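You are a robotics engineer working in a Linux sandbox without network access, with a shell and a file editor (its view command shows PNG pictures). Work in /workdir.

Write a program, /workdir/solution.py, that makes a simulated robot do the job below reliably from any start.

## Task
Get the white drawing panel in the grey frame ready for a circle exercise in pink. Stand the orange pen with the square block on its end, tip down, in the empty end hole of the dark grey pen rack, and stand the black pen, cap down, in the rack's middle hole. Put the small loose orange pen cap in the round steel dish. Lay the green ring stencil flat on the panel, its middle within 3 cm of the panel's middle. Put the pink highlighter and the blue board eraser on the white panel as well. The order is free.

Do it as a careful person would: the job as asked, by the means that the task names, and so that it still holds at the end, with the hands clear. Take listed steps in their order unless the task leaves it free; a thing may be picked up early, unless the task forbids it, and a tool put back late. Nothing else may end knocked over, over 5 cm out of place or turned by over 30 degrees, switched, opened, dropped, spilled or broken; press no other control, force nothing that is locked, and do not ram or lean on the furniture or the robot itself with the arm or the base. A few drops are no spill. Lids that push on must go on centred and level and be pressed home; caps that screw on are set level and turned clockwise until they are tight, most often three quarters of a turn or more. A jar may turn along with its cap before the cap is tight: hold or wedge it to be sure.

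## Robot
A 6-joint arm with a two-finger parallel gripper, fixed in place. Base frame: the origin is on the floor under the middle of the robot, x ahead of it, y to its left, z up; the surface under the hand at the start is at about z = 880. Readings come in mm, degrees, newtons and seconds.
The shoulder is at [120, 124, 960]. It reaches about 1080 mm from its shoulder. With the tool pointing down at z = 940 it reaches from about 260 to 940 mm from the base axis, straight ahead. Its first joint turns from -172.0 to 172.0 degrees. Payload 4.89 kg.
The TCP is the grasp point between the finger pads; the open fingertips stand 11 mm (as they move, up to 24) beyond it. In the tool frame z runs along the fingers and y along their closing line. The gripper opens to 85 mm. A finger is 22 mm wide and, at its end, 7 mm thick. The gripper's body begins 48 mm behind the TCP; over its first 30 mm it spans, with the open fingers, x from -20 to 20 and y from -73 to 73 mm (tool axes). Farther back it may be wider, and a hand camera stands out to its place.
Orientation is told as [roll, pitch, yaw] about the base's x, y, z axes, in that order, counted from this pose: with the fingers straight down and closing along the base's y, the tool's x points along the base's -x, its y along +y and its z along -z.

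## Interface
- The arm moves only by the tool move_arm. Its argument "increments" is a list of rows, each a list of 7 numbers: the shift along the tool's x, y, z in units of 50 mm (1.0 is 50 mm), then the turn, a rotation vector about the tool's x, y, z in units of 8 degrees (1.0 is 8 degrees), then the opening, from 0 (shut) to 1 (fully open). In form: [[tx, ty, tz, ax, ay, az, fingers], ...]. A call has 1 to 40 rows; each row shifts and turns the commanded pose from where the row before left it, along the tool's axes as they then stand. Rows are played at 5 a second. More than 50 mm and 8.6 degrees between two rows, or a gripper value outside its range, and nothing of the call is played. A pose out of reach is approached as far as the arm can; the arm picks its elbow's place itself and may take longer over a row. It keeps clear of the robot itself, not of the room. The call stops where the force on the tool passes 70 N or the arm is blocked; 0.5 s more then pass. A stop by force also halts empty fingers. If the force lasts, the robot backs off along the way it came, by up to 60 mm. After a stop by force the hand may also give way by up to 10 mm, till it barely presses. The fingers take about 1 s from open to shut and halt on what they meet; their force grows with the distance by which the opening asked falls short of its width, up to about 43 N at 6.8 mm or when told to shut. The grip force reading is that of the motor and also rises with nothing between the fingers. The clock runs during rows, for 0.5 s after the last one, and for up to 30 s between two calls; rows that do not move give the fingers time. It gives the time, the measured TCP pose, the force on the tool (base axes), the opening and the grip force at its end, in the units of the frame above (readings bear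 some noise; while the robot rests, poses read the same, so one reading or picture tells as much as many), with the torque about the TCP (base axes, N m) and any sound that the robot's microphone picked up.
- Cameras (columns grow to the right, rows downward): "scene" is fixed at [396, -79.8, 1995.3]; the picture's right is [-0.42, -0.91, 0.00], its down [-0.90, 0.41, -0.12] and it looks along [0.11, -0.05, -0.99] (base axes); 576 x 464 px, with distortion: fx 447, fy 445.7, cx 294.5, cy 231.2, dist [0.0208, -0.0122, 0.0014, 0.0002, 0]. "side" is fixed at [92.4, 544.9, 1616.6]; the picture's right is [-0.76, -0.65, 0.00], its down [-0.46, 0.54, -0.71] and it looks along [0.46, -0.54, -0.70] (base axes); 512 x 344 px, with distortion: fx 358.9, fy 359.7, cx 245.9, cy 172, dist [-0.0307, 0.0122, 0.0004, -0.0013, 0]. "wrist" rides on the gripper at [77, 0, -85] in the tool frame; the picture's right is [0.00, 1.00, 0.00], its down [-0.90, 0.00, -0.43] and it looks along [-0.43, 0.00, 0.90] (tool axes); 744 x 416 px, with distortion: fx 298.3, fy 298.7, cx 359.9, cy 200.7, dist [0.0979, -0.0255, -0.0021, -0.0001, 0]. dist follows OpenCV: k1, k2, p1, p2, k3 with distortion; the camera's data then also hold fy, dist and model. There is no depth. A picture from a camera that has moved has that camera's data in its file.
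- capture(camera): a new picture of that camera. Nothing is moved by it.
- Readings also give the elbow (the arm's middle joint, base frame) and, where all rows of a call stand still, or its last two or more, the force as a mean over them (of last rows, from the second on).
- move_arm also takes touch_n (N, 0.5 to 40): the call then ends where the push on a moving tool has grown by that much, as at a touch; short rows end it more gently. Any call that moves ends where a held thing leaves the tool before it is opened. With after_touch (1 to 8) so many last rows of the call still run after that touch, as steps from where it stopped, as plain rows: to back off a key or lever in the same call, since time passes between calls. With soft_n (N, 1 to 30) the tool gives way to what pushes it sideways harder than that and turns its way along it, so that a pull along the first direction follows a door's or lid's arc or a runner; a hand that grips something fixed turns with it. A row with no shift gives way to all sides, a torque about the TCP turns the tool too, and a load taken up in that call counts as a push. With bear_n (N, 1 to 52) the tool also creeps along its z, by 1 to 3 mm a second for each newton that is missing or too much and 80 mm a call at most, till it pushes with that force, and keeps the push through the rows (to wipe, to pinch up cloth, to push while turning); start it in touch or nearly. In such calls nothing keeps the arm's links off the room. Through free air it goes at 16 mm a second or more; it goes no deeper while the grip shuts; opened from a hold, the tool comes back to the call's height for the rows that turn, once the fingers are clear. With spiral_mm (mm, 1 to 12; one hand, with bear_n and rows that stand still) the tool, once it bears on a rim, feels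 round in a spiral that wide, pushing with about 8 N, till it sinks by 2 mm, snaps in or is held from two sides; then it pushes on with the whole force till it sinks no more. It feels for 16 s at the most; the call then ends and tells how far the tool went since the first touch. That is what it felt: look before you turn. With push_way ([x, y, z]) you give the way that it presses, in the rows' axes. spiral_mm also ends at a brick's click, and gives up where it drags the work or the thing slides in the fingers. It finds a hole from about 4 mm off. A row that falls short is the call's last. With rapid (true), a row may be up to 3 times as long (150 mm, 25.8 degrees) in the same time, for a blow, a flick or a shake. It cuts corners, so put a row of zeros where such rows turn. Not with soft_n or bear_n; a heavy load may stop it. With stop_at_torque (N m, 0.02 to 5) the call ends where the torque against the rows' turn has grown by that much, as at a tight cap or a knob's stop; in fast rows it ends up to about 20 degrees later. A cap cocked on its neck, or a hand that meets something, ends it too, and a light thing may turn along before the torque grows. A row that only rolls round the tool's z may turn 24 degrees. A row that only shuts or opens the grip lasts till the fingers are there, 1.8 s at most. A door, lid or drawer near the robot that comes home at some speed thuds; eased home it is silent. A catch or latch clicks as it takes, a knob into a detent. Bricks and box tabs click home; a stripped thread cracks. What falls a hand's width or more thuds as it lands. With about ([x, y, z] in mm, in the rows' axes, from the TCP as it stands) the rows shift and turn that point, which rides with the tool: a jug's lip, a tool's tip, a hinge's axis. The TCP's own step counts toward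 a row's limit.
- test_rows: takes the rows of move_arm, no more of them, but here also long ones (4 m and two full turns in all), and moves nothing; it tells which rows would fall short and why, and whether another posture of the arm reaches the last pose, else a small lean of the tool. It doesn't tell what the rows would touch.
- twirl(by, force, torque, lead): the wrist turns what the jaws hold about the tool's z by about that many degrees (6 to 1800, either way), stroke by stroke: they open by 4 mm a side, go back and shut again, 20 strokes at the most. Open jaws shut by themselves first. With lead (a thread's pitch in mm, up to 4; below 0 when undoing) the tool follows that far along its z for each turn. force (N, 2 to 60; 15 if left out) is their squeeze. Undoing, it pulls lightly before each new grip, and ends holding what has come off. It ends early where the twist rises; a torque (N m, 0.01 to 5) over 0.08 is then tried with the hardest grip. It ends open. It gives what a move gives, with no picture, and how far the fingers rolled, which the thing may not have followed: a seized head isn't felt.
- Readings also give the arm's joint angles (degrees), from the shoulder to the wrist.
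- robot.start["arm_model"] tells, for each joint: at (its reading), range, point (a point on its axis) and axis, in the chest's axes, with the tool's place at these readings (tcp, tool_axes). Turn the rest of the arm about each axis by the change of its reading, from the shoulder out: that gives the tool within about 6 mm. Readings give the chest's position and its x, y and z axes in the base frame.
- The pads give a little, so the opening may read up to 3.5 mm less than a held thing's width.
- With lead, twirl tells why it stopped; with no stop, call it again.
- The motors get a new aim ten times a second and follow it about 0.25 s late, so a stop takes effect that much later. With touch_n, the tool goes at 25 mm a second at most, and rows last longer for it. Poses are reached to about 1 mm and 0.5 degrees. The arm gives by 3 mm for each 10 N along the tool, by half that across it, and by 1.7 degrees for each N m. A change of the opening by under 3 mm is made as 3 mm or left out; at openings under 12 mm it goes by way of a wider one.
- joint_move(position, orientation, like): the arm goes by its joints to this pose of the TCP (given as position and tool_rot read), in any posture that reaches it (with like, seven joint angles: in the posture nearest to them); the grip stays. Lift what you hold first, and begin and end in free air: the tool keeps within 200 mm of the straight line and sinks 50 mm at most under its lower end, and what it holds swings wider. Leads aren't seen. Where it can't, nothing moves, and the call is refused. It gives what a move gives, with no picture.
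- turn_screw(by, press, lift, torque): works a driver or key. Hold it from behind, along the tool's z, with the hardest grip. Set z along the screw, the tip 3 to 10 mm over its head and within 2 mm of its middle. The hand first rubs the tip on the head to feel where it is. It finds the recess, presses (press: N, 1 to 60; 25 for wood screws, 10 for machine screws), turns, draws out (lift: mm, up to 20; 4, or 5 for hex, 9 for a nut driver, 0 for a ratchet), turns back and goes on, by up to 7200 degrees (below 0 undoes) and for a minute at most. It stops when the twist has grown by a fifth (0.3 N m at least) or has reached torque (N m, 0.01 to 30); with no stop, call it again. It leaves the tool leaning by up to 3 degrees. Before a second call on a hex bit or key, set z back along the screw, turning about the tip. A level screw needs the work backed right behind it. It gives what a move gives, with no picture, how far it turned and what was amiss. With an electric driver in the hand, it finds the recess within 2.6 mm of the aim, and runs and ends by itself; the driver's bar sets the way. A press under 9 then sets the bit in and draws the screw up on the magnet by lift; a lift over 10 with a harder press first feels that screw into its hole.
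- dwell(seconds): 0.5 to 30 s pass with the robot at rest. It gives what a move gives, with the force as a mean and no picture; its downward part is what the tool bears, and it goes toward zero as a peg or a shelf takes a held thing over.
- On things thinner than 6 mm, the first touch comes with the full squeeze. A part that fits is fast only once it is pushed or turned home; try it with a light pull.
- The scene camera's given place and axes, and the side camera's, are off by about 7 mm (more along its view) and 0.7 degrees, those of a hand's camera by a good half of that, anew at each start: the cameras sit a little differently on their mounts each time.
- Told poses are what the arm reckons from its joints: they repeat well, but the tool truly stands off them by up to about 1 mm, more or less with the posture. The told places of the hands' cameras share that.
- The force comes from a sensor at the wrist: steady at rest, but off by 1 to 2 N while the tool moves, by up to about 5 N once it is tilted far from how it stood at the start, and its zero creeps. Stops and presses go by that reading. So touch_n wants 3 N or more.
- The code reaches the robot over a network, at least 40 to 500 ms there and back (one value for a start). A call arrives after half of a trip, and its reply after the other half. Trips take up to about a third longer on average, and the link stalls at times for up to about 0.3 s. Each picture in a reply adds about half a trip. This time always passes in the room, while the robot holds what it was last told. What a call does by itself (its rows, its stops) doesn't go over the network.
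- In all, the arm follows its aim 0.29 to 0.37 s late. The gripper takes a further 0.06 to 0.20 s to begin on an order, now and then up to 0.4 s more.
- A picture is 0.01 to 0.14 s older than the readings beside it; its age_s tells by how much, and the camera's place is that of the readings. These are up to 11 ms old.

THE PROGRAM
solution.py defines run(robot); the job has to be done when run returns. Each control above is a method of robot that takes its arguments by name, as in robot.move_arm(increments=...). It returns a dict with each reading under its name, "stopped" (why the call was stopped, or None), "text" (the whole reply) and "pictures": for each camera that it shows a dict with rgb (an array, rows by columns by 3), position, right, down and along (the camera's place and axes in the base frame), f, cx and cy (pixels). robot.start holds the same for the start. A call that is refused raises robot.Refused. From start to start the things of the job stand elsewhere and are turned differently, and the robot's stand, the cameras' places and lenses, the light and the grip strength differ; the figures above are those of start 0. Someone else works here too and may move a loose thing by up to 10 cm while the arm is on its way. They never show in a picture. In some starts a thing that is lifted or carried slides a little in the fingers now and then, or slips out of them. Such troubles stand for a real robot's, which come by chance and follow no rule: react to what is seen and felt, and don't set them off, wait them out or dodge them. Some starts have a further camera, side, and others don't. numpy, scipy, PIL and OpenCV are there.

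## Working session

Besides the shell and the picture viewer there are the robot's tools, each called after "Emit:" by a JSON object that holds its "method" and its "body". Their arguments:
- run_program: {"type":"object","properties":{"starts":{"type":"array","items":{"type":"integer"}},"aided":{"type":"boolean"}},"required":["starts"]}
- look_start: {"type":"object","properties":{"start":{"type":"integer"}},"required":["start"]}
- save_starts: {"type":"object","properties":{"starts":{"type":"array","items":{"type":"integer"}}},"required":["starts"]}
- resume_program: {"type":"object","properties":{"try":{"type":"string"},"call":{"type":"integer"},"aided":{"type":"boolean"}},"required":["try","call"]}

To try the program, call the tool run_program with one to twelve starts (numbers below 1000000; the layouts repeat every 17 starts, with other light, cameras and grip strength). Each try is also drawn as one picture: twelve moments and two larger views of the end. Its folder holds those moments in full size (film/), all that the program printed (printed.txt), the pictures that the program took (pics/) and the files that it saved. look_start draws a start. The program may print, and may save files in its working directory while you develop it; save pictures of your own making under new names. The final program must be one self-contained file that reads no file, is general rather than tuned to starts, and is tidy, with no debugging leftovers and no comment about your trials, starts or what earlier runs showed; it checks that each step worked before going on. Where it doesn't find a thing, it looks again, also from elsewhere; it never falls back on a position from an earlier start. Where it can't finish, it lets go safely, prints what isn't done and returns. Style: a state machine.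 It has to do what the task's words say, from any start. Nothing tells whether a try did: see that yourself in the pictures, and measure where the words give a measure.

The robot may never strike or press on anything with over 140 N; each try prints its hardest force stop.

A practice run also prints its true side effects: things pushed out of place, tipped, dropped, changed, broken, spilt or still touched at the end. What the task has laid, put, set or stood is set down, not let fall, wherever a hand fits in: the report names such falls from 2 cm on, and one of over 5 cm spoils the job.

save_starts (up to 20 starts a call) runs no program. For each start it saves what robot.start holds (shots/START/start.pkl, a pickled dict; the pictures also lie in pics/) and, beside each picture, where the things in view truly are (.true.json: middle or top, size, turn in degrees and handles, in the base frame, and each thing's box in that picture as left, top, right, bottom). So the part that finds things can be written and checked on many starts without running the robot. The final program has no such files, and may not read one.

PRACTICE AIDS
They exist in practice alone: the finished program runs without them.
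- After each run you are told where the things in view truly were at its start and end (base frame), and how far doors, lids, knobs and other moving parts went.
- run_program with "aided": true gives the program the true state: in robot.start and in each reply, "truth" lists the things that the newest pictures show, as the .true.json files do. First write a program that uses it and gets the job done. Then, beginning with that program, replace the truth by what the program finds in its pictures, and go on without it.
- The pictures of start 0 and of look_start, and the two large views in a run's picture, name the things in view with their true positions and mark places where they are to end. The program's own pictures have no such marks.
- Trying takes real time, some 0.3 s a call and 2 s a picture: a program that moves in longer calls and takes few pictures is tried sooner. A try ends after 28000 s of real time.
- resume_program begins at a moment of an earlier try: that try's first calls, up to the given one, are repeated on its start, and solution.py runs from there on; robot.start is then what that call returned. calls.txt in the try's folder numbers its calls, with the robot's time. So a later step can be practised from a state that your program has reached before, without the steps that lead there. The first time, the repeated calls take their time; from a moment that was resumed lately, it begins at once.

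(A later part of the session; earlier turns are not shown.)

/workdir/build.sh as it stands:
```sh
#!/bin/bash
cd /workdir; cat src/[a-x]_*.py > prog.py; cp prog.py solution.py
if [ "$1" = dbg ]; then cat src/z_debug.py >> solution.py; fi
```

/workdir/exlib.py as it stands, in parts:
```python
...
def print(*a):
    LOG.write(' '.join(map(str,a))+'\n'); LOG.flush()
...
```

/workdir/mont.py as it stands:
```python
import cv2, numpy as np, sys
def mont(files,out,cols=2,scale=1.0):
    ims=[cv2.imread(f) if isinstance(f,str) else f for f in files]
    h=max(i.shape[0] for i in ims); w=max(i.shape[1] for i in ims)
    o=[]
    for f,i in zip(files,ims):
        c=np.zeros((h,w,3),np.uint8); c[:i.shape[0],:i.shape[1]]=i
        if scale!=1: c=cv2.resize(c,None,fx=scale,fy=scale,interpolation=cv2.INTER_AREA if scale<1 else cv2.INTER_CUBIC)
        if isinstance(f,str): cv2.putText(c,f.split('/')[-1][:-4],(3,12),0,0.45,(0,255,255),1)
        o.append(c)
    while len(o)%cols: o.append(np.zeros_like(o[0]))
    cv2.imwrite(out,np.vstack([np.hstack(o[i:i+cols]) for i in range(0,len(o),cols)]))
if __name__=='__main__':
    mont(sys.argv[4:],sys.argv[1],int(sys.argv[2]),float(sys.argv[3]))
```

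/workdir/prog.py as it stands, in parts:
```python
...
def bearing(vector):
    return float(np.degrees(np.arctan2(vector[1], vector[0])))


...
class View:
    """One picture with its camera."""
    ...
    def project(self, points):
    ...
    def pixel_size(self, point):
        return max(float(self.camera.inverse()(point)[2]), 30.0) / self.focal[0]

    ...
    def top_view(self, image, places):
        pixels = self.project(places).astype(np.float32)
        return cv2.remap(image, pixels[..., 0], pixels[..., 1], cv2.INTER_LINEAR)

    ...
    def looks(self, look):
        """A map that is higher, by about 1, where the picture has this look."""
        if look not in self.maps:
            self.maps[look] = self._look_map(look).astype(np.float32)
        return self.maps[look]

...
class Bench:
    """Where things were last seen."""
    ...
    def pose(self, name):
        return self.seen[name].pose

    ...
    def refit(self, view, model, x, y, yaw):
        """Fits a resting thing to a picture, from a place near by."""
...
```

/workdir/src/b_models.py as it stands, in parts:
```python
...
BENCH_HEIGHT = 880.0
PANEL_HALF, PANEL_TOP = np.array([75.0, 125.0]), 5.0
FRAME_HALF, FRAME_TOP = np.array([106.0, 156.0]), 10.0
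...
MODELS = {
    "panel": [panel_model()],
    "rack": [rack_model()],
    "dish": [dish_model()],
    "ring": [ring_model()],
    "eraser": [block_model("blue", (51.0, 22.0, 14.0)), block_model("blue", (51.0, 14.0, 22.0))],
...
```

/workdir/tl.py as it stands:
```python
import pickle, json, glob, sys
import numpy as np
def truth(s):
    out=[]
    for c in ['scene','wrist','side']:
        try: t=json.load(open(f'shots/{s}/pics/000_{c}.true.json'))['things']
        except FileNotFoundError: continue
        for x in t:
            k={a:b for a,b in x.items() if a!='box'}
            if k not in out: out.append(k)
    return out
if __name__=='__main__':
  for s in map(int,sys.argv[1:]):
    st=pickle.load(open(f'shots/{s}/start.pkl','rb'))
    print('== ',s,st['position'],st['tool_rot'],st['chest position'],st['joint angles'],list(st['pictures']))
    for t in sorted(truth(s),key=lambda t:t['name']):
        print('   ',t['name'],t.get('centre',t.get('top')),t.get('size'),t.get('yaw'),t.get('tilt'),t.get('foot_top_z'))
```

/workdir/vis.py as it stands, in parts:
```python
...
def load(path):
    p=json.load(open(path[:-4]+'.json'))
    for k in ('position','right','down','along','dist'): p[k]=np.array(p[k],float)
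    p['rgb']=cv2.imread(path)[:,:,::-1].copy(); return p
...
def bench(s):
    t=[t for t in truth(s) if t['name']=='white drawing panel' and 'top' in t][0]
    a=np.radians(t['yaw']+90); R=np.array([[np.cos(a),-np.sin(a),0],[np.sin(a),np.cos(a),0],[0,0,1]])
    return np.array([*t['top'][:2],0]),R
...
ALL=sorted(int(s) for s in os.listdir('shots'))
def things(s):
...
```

View /workdir/v/a.png

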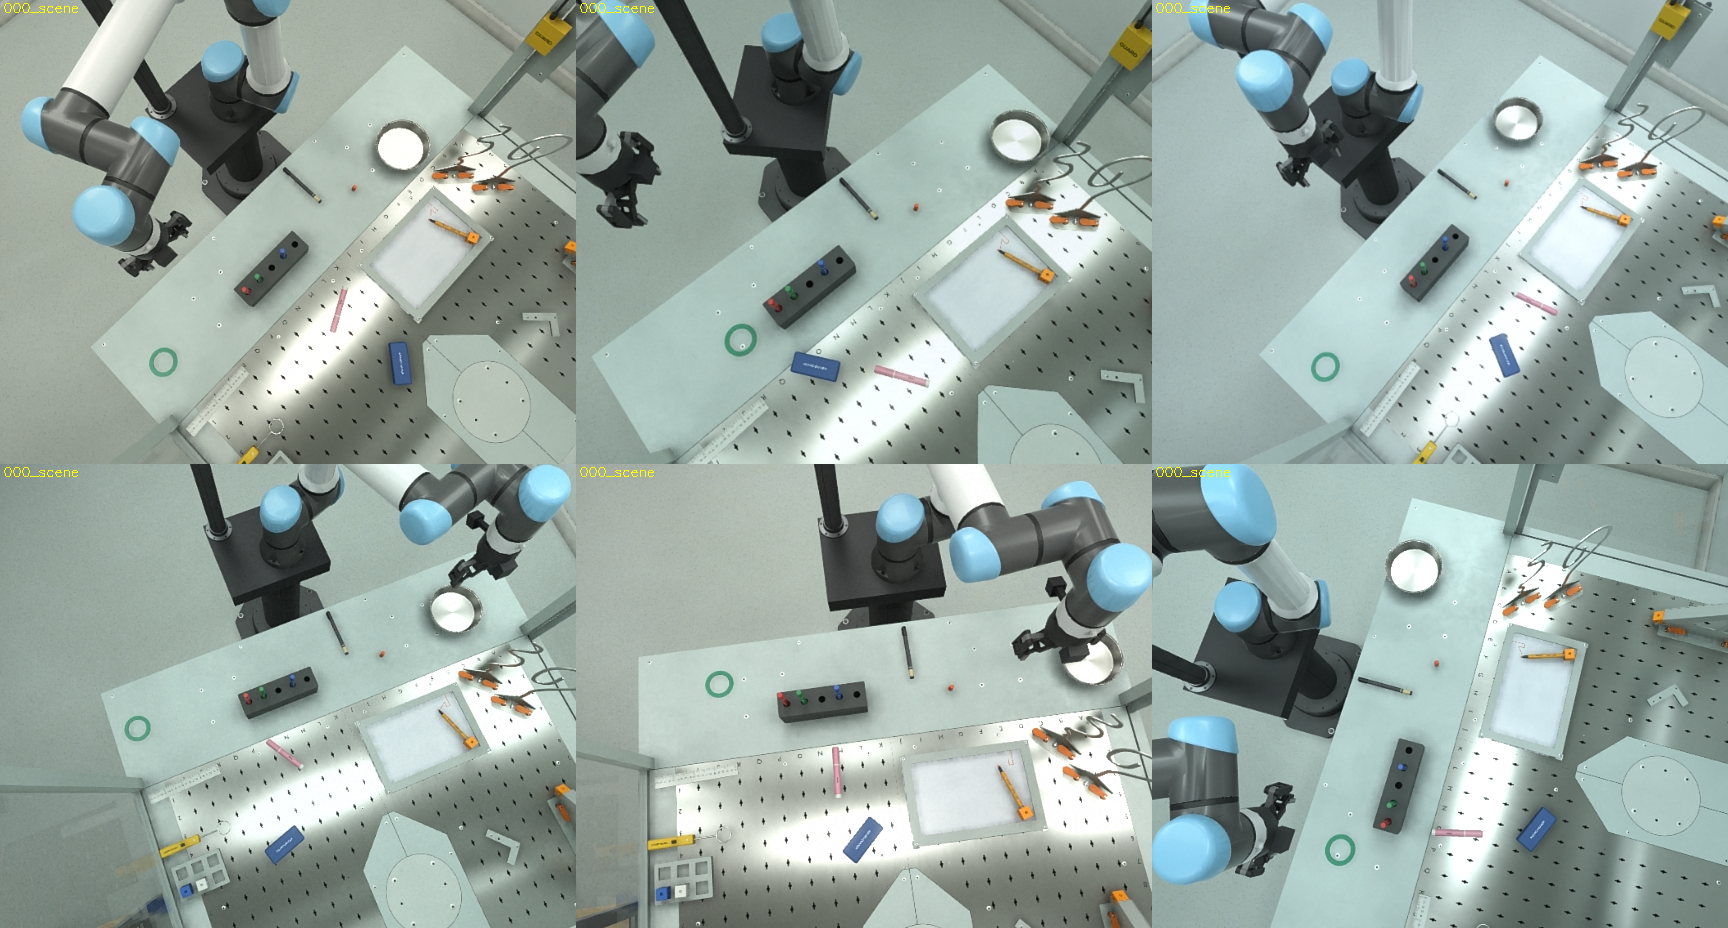

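View /workdir/v/b.png

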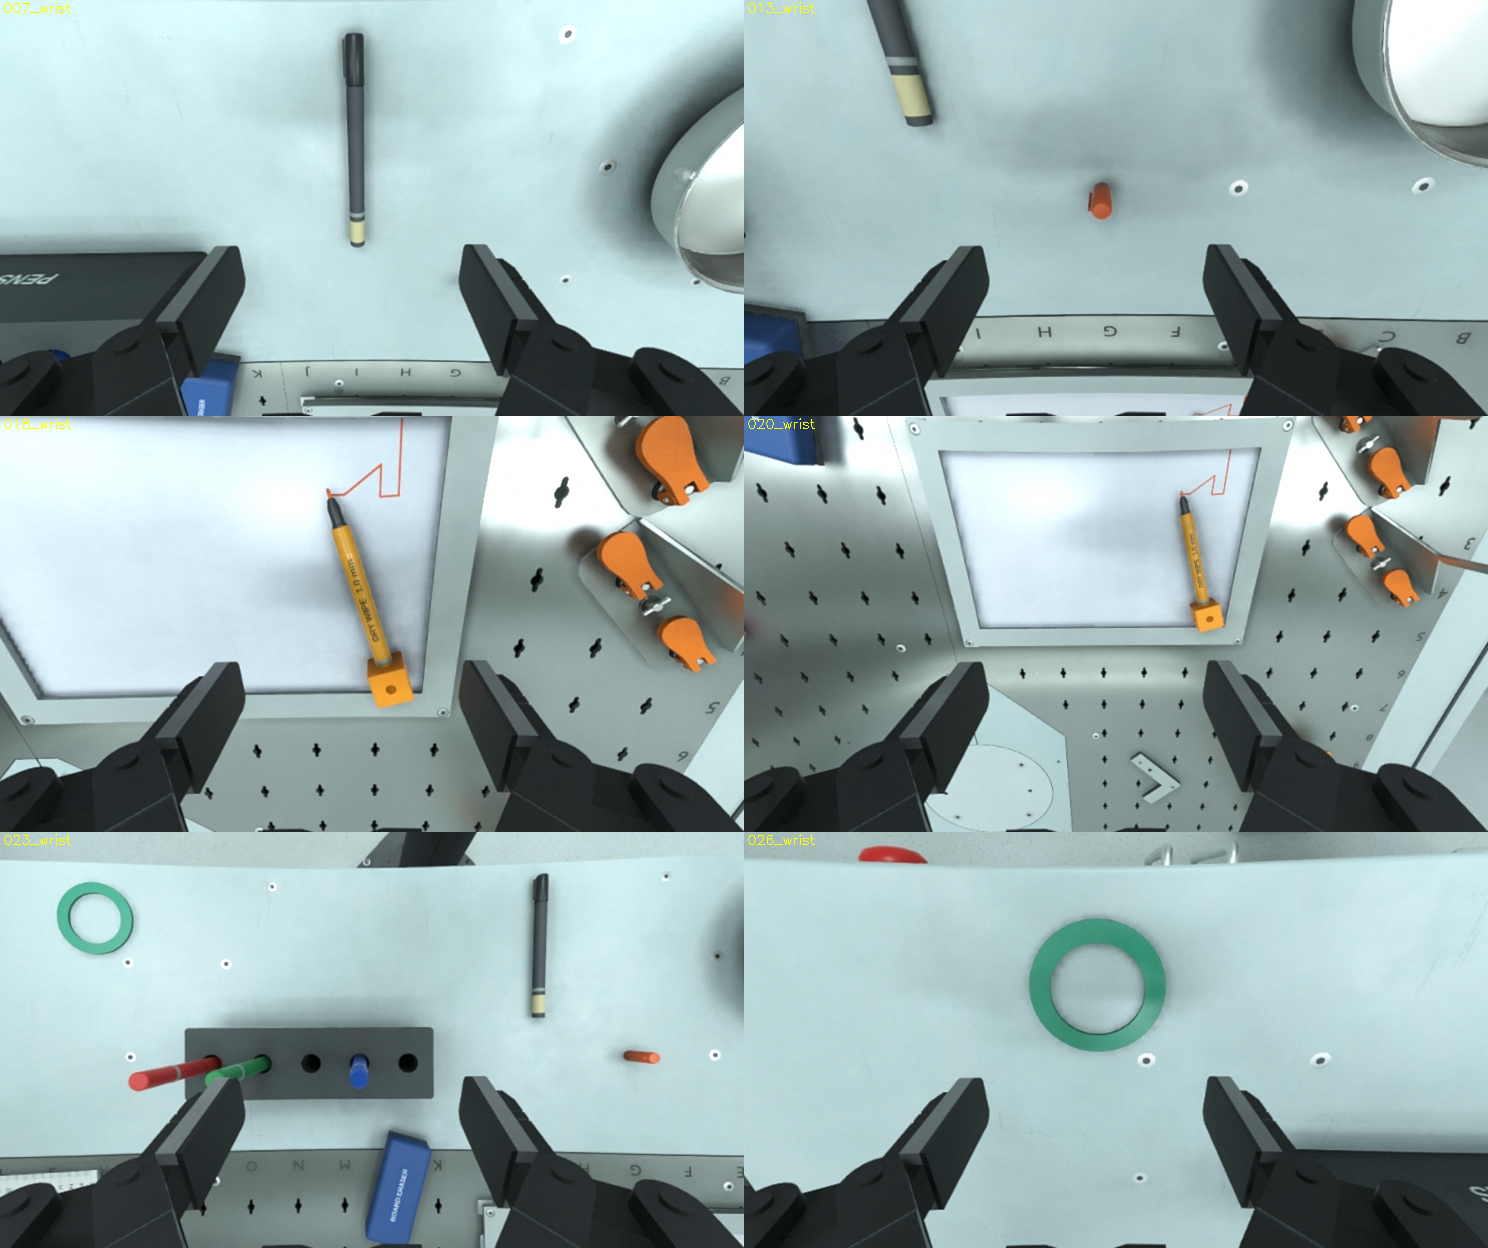

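```bash
cd /workdir; export OMP_NUM_THREADS=1 OPENBLAS_NUM_THREADS=1; cat > t_p.py <<'E'
import sys
from vis import load,things,ALL,bench as bf
from prog import *
from mont import mont
ims=[]
for s in ALL[::4][:15]:
    v=View(load(f'shots/{s}/pics/000_scene.png'))
    c,R=bf(s)
    o=np.arange(-260,260,2.5); xs,ys=np.meshgrid(o*0.8,o)
    P=np.stack([xs,ys,np.full_like(xs,888)],-1)@R.T+c
    a=v.top_view(v.rgb,P)[:,:,::-1].astype(np.uint8)
    w=v.top_view(v.looks('white'),P); w=np.clip(w*90+110,0,255).astype(np.uint8)
    ims.append(np.hstack([a,cv2.cvtColor(w,cv2.COLOR_GRAY2BGR)]))
mont(ims,'v/a.png',4)
E
python3 t_p.py
```

```text
(no output)
```

View /workdir/v/a.png

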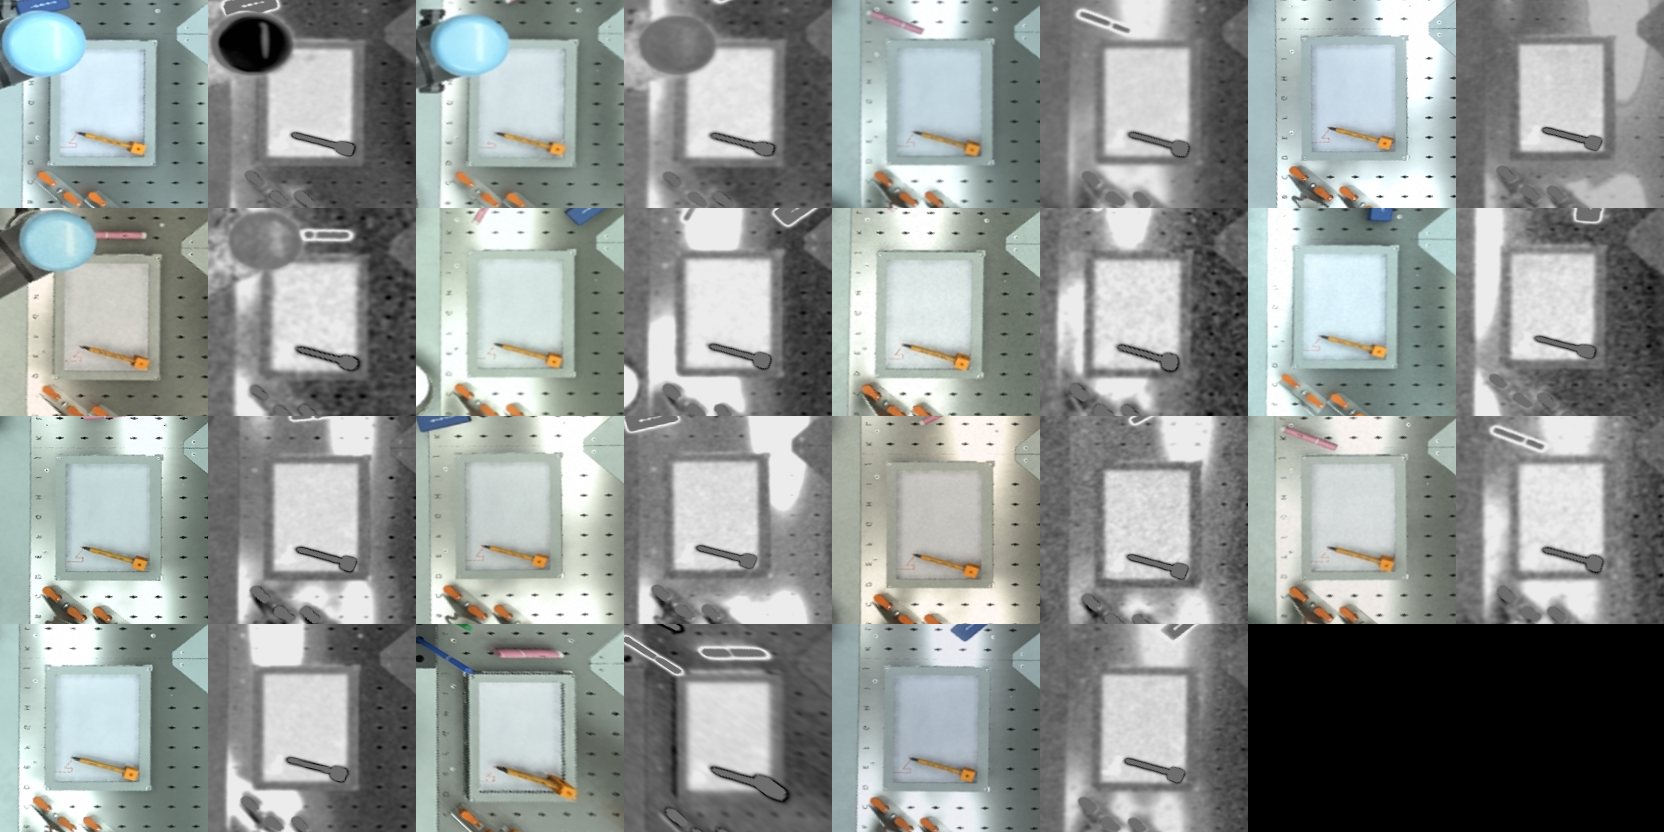

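```bash
cd /workdir; export OMP_NUM_THREADS=1 OPENBLAS_NUM_THREADS=1; cat > t_p.py <<'E'
import sys
from vis import load,things,ALL,bench as bf
from prog import *
v=View(load('runs/002_start0/pics/020_wrist.png'))
xs,ys=np.meshgrid(np.arange(-130,130,0.33),np.arange(-180,180,0.33),indexing='ij')
P=np.stack([800+xs,75+ys,np.full_like(xs,890)],-1)
a=v.top_view(v.rgb,P)[:,:,::-1].astype(np.uint8).copy()
for y in range(-180,180,10):
    cv2.line(a,(int((y+180)/.33),385),(int((y+180)/.33),400 if y%50 else 420),(0,0,255),1)
for x in range(-130,130,10):
    cv2.line(a,(535,int((x+130)/.33)),(550 if x%50 else 570,int((x+130)/.33)),(0,0,255),1)
cv2.imwrite('v/a.png',a)
E
python3 t_p.py; python3 - <<'E'
import sys; sys.path.insert(0,'/workdir')
import os; os.chdir('/workdir')
from vis import *
for s in ALL:
    p=load(f'shots/{s}/pics/000_scene.png'); print(s,p['position'].round(),p['along'].round(2),p['f'],p['rgb'].shape[:2],end=' | ')
E
```

```text
0 [ 396.  -80. 1995.] [ 0.11 -0.05 -0.99] 447.0 (464, 576) | 1 [ 676. -353. 1994.] [-0.15  0.16 -0.98] 413.7 (464, 576) | 2 [ 676. -322. 2017.] [-0.1   0.14 -0.99] 424.9 (464, 576) | 3 [ 798. -260. 2013.] [-0.28  0.12 -0.95] 469.6 (464, 576) | 4 [ 415.  -12. 2020.] [ 0.1  -0.13 -0.99] 361.1 (464, 576) | 5 [ 708. -212. 2101.] [-0.15  0.01 -0.99] 437.9 (464, 576) | 6 [ 358. -832. 1920.] [-0.03  0.32 -0.95] 450.8 (464, 576) | 7 [ 193. -678. 2264.] [ 0.07  0.17 -0.98] 621.8 (464, 576) | 8 [ 716. -314. 2054.] [-0.14  0.11 -0.98] 408.7 (464, 576) | 9 [ 284. -795. 2263.] [ 0.05  0.24 -0.97] 585.0 (464, 576) | 10 [ 441. -107. 2010.] [ 0.05 -0.04 -1.  ] 416.6 (464, 576) | 11 [ 541. -240. 2076.] [ 0.03  0.07 -1.  ] 335.9 (464, 576) | 12 [ 933. -212. 2301.] [-0.27  0.05 -0.96] 596.6 (464, 576) | 13 [ 219. -397. 1963.] [ 0.2  -0.05 -0.98] 459.1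 (464, 576) | 14 [ 253. -422. 2020.] [ 0.15 -0.02 -0.99] 396.7 (464, 576) | 15 [ 525.  -50. 2060.] [-0.1  -0.07 -0.99] 351.0 (464, 576) | 16 [ 423. -186. 2042.] [ 0.04  0.03 -1.  ] 335.1 (464, 576) | 100 [ 827. -295. 2004.] [-0.34  0.1  -0.94] 461.8 (464, 576) | 101 [ 415. -295. 2022.] [ 0.11  0.12 -0.99] 322.4 (464, 576) | 102 [ 850. -170. 1944.] [-0.29  0.06 -0.95] 435.5 (464, 576) | 103 [ 685. -332. 2017.] [-0.15  0.13 -0.98] 420.6 (464, 576) | 104 [ 783. -434. 1976.] [-0.2   0.24 -0.95] 411.1 (464, 576) | 105 [ 782. -210. 2038.] [-0.27  0.08 -0.96] 475.9 (464, 576) | 106 [ 831. -306. 2333.] [-0.23  0.12 -0.97] 604.1 (464, 576) | 107 [ 691. -462. 2053.] [-0.19  0.24 -0.95] 413.4 (464, 576) | 108 [ 174. -726. 2293.] [ 0.13  0.17 -0.98] 556.7 (464, 576) | 109 [ 234. -547. 1954.] [ 0.05  0.1  -0.99] 464.9 (464, 576) | 110 [ 499. -129. 2083.] [ 0.08 -0.02 -1.  ] 400.8 (464, 576) | 111 [ 336. -386. 1966.] [ 0.03 -0.1  -0.99] 415.7 (464, 576) | 112 [ 948. -319. 2294.] [-0.32  0.12 -0.94] 593.5 (464, 576) | 113 [ 802. -253. 2048.] [-0.22  0.09 -0.97] 424.0 (464, 576) | 114 [ 581. -238. 1999.] [-0.07  0.13 -0.99] 427.8 (464, 576) | 115 [ 474. -737. 1895.] [-0.12  0.3  -0.95] 418.6 (464, 576) | 116 [ 529. -707. 1974.] [-0.16  0.23 -0.96] 466.5 (464, 576) | 117 [ 621. -372. 2026.] [-0.17  0.18 -0.97] 417.5 (464, 576) | 118 [ 565. -124. 2050.] [-0.04 -0.03 -1.  ] 374.5 (464, 576) | 119 [ 949. -189. 2297.] [-0.29  0.05 -0.96] 605.3 (464, 576) | 120 [ 379.  -93. 1997.] [ 0.15 -0.12 -0.98] 406.3 (464, 576) | 121 [ 849. -210. 1996.] [-0.23  0.01 -0.97] 448.7 (464, 576) | 122 [ 785. -157. 2033.] [-0.27  0.04 -0.96] 470.7 (464, 576) | 123 [ 858. -308. 2327.] [-0.25  0.12 -0.96] 608.3 (464, 576) | 124 [ 917. -284. 2040.] [-0.28  0.07 -0.96] 453.0 (464, 576) | 125 [ 289. -774. 1927.] [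 0.04  0.26 -0.96] 454.9 (464, 576) | 126 [ 302. -499. 1939.] [-0.05  0.13 -0.99] 383.2 (464, 576) | 127 [ 758. -401. 2026.] [-0.19  0.19 -0.96] 409.8 (464, 576) | 128 [ 360. -646. 2302.] [-0.    0.13 -0.99] 610.5 (464, 576) | 129 [ 685. -389. 2328.] [-0.13  0.16 -0.98] 608.3 (464, 576) | 130 [ 570. -310. 2074.] [ 0.01  0.14 -0.99] 370.2 (464, 576) | 131 [ 632. -257. 1993.] [-0.05  0.18 -0.98] 440.6 (464, 576) | 132 [ 436. -810. 2238.] [-0.07  0.27 -0.96] 573.7 (464, 576) | 133 [ 490. -697. 1971.] [-0.12  0.23 -0.97] 452.3 (464, 576) | 134 [ 525. -296. 2074.] [-0.08  0.11 -0.99] 434.3 (464, 576) | 135 [-109. -662. 1572.] [ 0.57  0.51 -0.64] 496.4 (464, 576) | 136 [ 861. -258. 1936.] [-0.29  0.14 -0.95] 400.9 (464, 576) | 137 [ 490. -149. 2016.] [ 0.03 -0.05 -1.  ] 410.3 (464, 576) | 138 [ 538.  -47. 2041.] [ 0.07 -0.11 -0.99] 368.0 (464, 576) | 139 [ 744. -214. 2046.] [-0.22  0.06 -0.97] 451.6 (464, 576) | 
```

View /workdir/v/a.png

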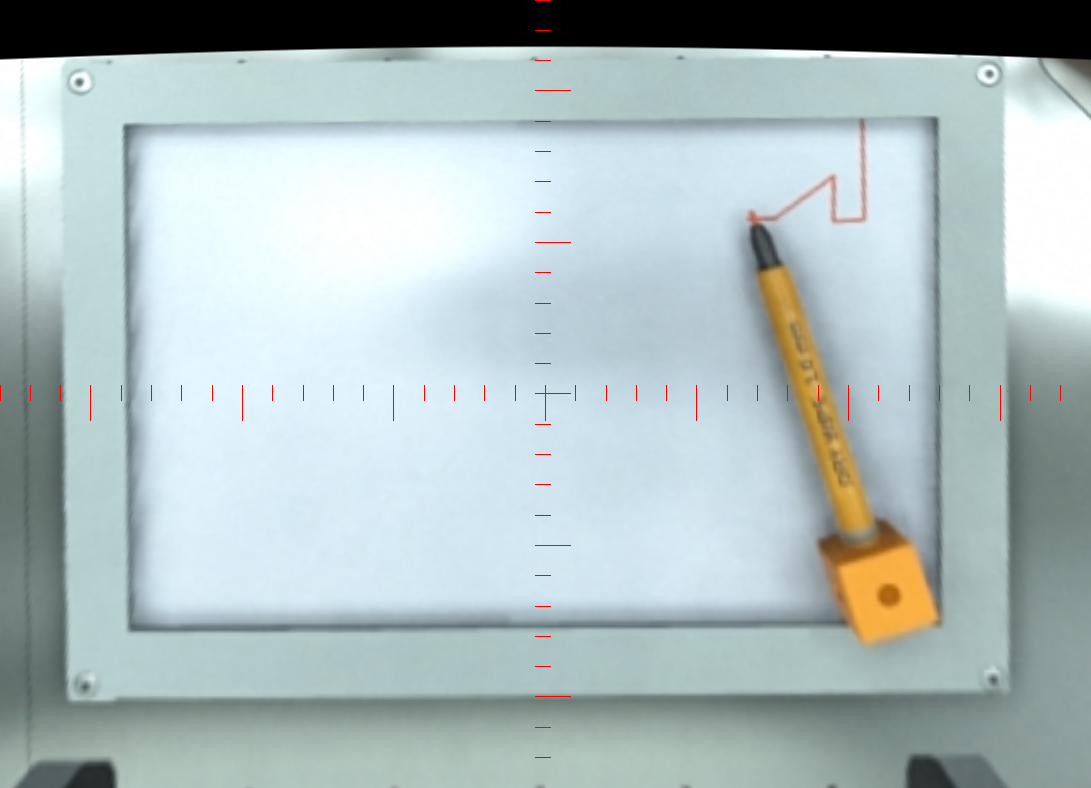

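```bash
cd /workdir; export OMP_NUM_THREADS=1 OPENBLAS_NUM_THREADS=1; sed -i 's/PANEL_HALF, PANEL_TOP = np.array(\[75.0, 125.0\])/PANEL_HALF, PANEL_TOP = np.array([84.0, 134.0])/' src/b_models.py; ./build.sh; cat > t_p.py <<'E'
import sys
from vis import load,things,ALL,bench as bf
from prog import *
from mont import mont
ims=[]
def show(v,c,yaw):
    b=Bench(); f=b.refit(v,MODELS['eraser'][0],c[0],c[1],yaw)
    px=v.project(f.pose.at); r=int(90/v.pixel_size(f.pose.at)); k=300/(2*r)
    M=np.array([[k,0,150-k*px[0]],[0,k,150-k*px[1]]])
    a=cv2.warpAffine(v.rgb[:,:,::-1].astype(np.uint8),M,(300,300),flags=cv2.INTER_CUBIC)
    w=cv2.cvtColor(cv2.warpAffine((v.looks('blue')*255).astype(np.uint8),M,(300,300)),cv2.COLOR_GRAY2BGR)
    h=cv2.convexHull((v.project(f.pose(f.model.parts[0].points))@M[:,:2].T+M[:,2]).astype(np.int32))
    for i in (a,w): cv2.polylines(i,[h],True,(0,0,255),1)
    cv2.putText(a,f'{f.fit:.2f}',(3,15),0,0.5,(0,255,255),1)
    ims.append(np.hstack([a,w]))
show(View(load('runs/002_start0/pics/023_wrist.png')),(674,-170),165)
for s in (1,6,104,113,122,135,131,11):
    T=things(s); show(View(load(f'shots/{s}/pics/000_scene.png')),*T['eraser'])
mont(ims,'v/a.png',3)
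E
python3 t_p.py
```

```text
(no output)
```

View /workdir/v/a.png

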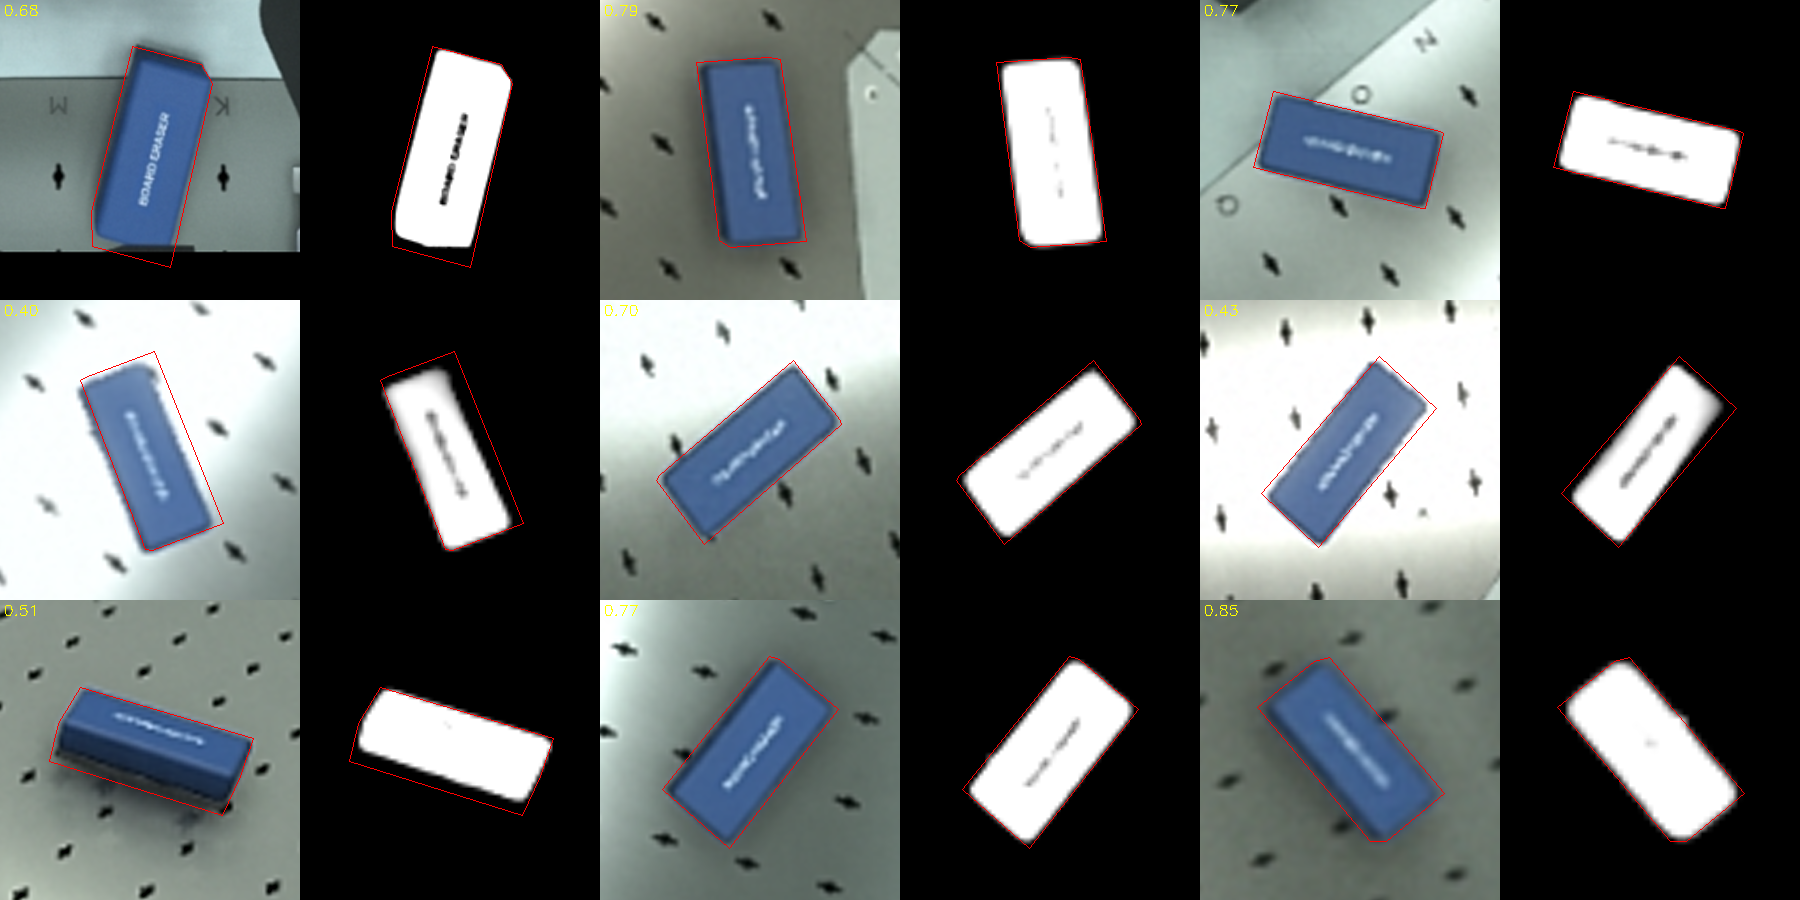

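```bash
cd /workdir; export OMP_NUM_THREADS=1 OPENBLAS_NUM_THREADS=1; ls runs/005_start0/pics | grep png | tr '\n' ' '; python3 - <<'E'
import pickle,numpy as np
from vis import *
from prog import *
np.set_printoptions(precision=0,suppress=True,linewidth=200)
for s in list(range(17))+[100,101,102,103,104,105,106]:
    st=pickle.load(open(f'shots/{s}/start.pkl','rb')); c,R=bench(s); T=things(s)
    o=f"{s} {np.array(st['position'])} {np.array(st['tool_rot'])} bench {(np.array(st['position'])-c)@R} q{np.array(st['joint angles'])}"
    for n in ('eraser','highlighter'):
        if n in T:
            d=T[n][0]-(60,0,0); o+=f" {n[:2]} r={np.hypot(*d[:2]):.0f} rel={(T[n][1]-bearing(d)+90)%180-90:.0f}"
    print(o)
print(st['arm_model'])
E
python3 mont.py v/b.png 2 1.0 $(ls runs/005_start0/pics/*wrist.png | tail -6)
```

```text
000_scene.png 000_side.png 000_wrist.png 002_wrist.png 009_wrist.png 019_wrist.png 024_wrist.png 030_wrist.png 033_wrist.png 038_wrist.png 044_wrist.png 052_wrist.png 057_wrist.png 064_wrist.png 073_wrist.png 082_wrist.png 087_wrist.png 089_wrist.png 093_wrist.png 095_wrist.png 097_wrist.png 100_wrist.png 103_wrist.png 104_side.png 0 [ 530.  -77. 1200.] [0. 0. 0.] bench [-268. -151. 1200.] q[-26.  -4.   0.  86.  82.  90. -26.] er r=637 rel=0 hi r=874 rel=80
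1 [ 388. -432. 1166.] [0. 0. 0.] bench [-410. -456. 1166.] q[-67.   5.   0.  82.  86.  90. -67.] er r=909 rel=-25 hi r=721 rel=-43
2 [ 392.  183. 1180.] [ 0. -0.  0.] bench [-456.  109. 1180.] q[  8. -18.   0. 100.  82.  90.   8.] er r=875 rel=-8 hi r=815 rel=25
3 [ 525.  108. 1214.] [0. 0. 0.] bench [-223.   34. 1214.] q[-3. -4.  0. 83. 79. 90. -3.] er r=787 rel=-33 hi r=646 rel=19
4 [ 559.  -41. 1166.] [0. 0. 0.] bench [-239. -115. 1166.] q[-20.  -1.   0.  88.  87.  90. -20.] er r=779 rel=-43 hi r=781 rel=-16
5 [ 497. -259. 1185.] [0. 0. 0.] bench [-301. -333. 1185.] q[-46.   0.   0.  84.  84.  90. -46.] er r=888 rel=4 hi r=665 rel=65
6 [ -46. -559. 1223.] [-0.  0.  0.] bench [-486. -451. 1223.] q[-114.    9.    0.   68.   78.   90. -114.] er r=818 rel=71 hi r=880 rel=56
7 [ 284. -483. 1169.] [ 0.  0. -0.] bench [-205. -215. 1169.] q[-80.   3.   0.  83.  86.  90. -80.] er r=643 rel=-86 hi r=827 rel=-82
8 [ 447. -338. 1194.] [-0.  0.  0.] bench [-351. -412. 1194.] q[-56.   1.   0.  82.  83.  90. -56.] er r=962 rel=-1 hi r=662 rel=35
9 [ 383. -290. 1180.] [-0.  0.  0.] bench [-372.   -8. 1180.] q[-60. -10.   0.  94.  84.  90. -60.] er r=907 rel=-70 hi r=858 rel=42
10 [ 335. -329. 1173.] [0. 0. 0.] bench [-413. -403. 1173.] q[-68. -11.   0.  96.  84.  90. -68.] er r=816 rel=88 hi r=726 rel=31
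11 [ 430.  200. 1190.] [-0.  0.  0.] bench [-368.   76. 1190.] q[ 10. -12.   0.  94.  82.  90.  10.] er r=920 rel=-52 hi r=686 rel=52
12 [ 509. -235. 1150.] [0. 0. 0.] bench [-289. -259. 1150.] q[-43.  -0.   0.  90.  89.  90. -43.] er r=880 rel=86 hi r=743 rel=44
13 [   2. -468. 1232.] [ 0.  0. -0.] bench [-466. -404. 1232.] q[-114.   -4.    0.   81.   77.   90. -114.] er r=850 rel=57 hi r=800 rel=10
14 [  13. -474. 1236.] [-0.  0.  0.] bench [-503. -450. 1236.] q[-112.   -3.    0.   80.   76.   90. -112.] er r=908 rel=-77 hi r=707 rel=-78
15 [ 461.   97. 1205.] [0. 0. 0.] bench [-287.   73. 1205.] q[ -5. -13.   0.  92.  79.  90.  -5.] er r=730 rel=-17 hi r=785 rel=-58
16 [ 538. -157. 1185.] [-0. -0.  0.] bench [-210. -231. 1185.] q[-34.  -1.   0.  85.  84.  90. -34.] er r=880 rel=-55 hi r=715 rel=11
100 [ 408.  205. 1236.] [0. 0. 0.] bench [-340.  181. 1236.] q[ 11. -13.   0.  88.  75.  90.  11.] er r=730 rel=-17 hi r=785 rel=-58
101 [ 538.  158. 1136.] [-0.  0.  0.] bench [-210.   84. 1136.] q[ 3. -1.  0. 92. 91. 90.  3.] er r=880 rel=-55 hi r=715 rel=11
102 [ 307. -400. 1202.] [0. 0. 0.] bench [-491. -474. 1202.] q[-75.  -5.   0.  86.  81.  90. -75.] er r=637 rel=0 hi r=874 rel=80
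103 [ 450. -110. 1238.] [0. 0. 0.] bench [-348. -134. 1238.] q[-35. -13.   0.  87.  74.  90. -35.] er r=909 rel=-25 hi r=721 rel=-43
104 [ 320. -295. 1202.] [0. 0. 0.] bench [-528. -369. 1202.] q[-68. -16.   0.  95.  79.  90. -69.] er r=875 rel=-8 hi r=815 rel=25
105 [ 416.  228. 1238.] [ 0. -0. -0.] bench [-332.  154. 1238.] q[ 14. -11.   0.  86.  75.  90.  14.] er r=787 rel=-33 hi r=646 rel=19
106 [ 502.  182. 1178.] [0. 0. 0.] bench [-296.  108. 1178.] q[ 6. -4.  0. 89. 85. 90.  6.] er r=779 rel=-43 hi r=781 rel=-16
{'at': [6.09, -4.24, 0.0, 89.0, 84.74, 90.02, 6.03], 'range': [[-170.0, 170.0], [-95.0, 112.0], [0.0, 0.0], [2.0, 164.0], [-66.0, 273.0], [-170.0, 170.0], [-175.0, 175.0]], 'point': [[60.0, 0.0, 0.0], [45.4, 137.2, 0.0], [45.4, 137.2, 0.0], [28.0, 3.6, 423.8], [416.2, 45.0, 459.6], [402.7, 171.3, 459.6], [502.1, 181.9, 359.6]], 'axis': [[0.0, 0.0, 1.0], [-0.1061, 0.9944, 0.0], [0.0, 0.0, 0.0], [-0.1061, 0.9944, 0.0], [0.1061, -0.9944, 0.0], [-0.9944, -0.1061, 0.0003], [-0.0003, -0.0003, -1.0]], 'slides': [False, False, False, False, False, False, False], 'tcp': [502.1, 181.9, 217.6], 'tool_axes': [[-1.0, -0.001, 0.0003], [-0.001, 1.0, -0.0003], [-0.0003, -0.0003, -1.0]]}
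```

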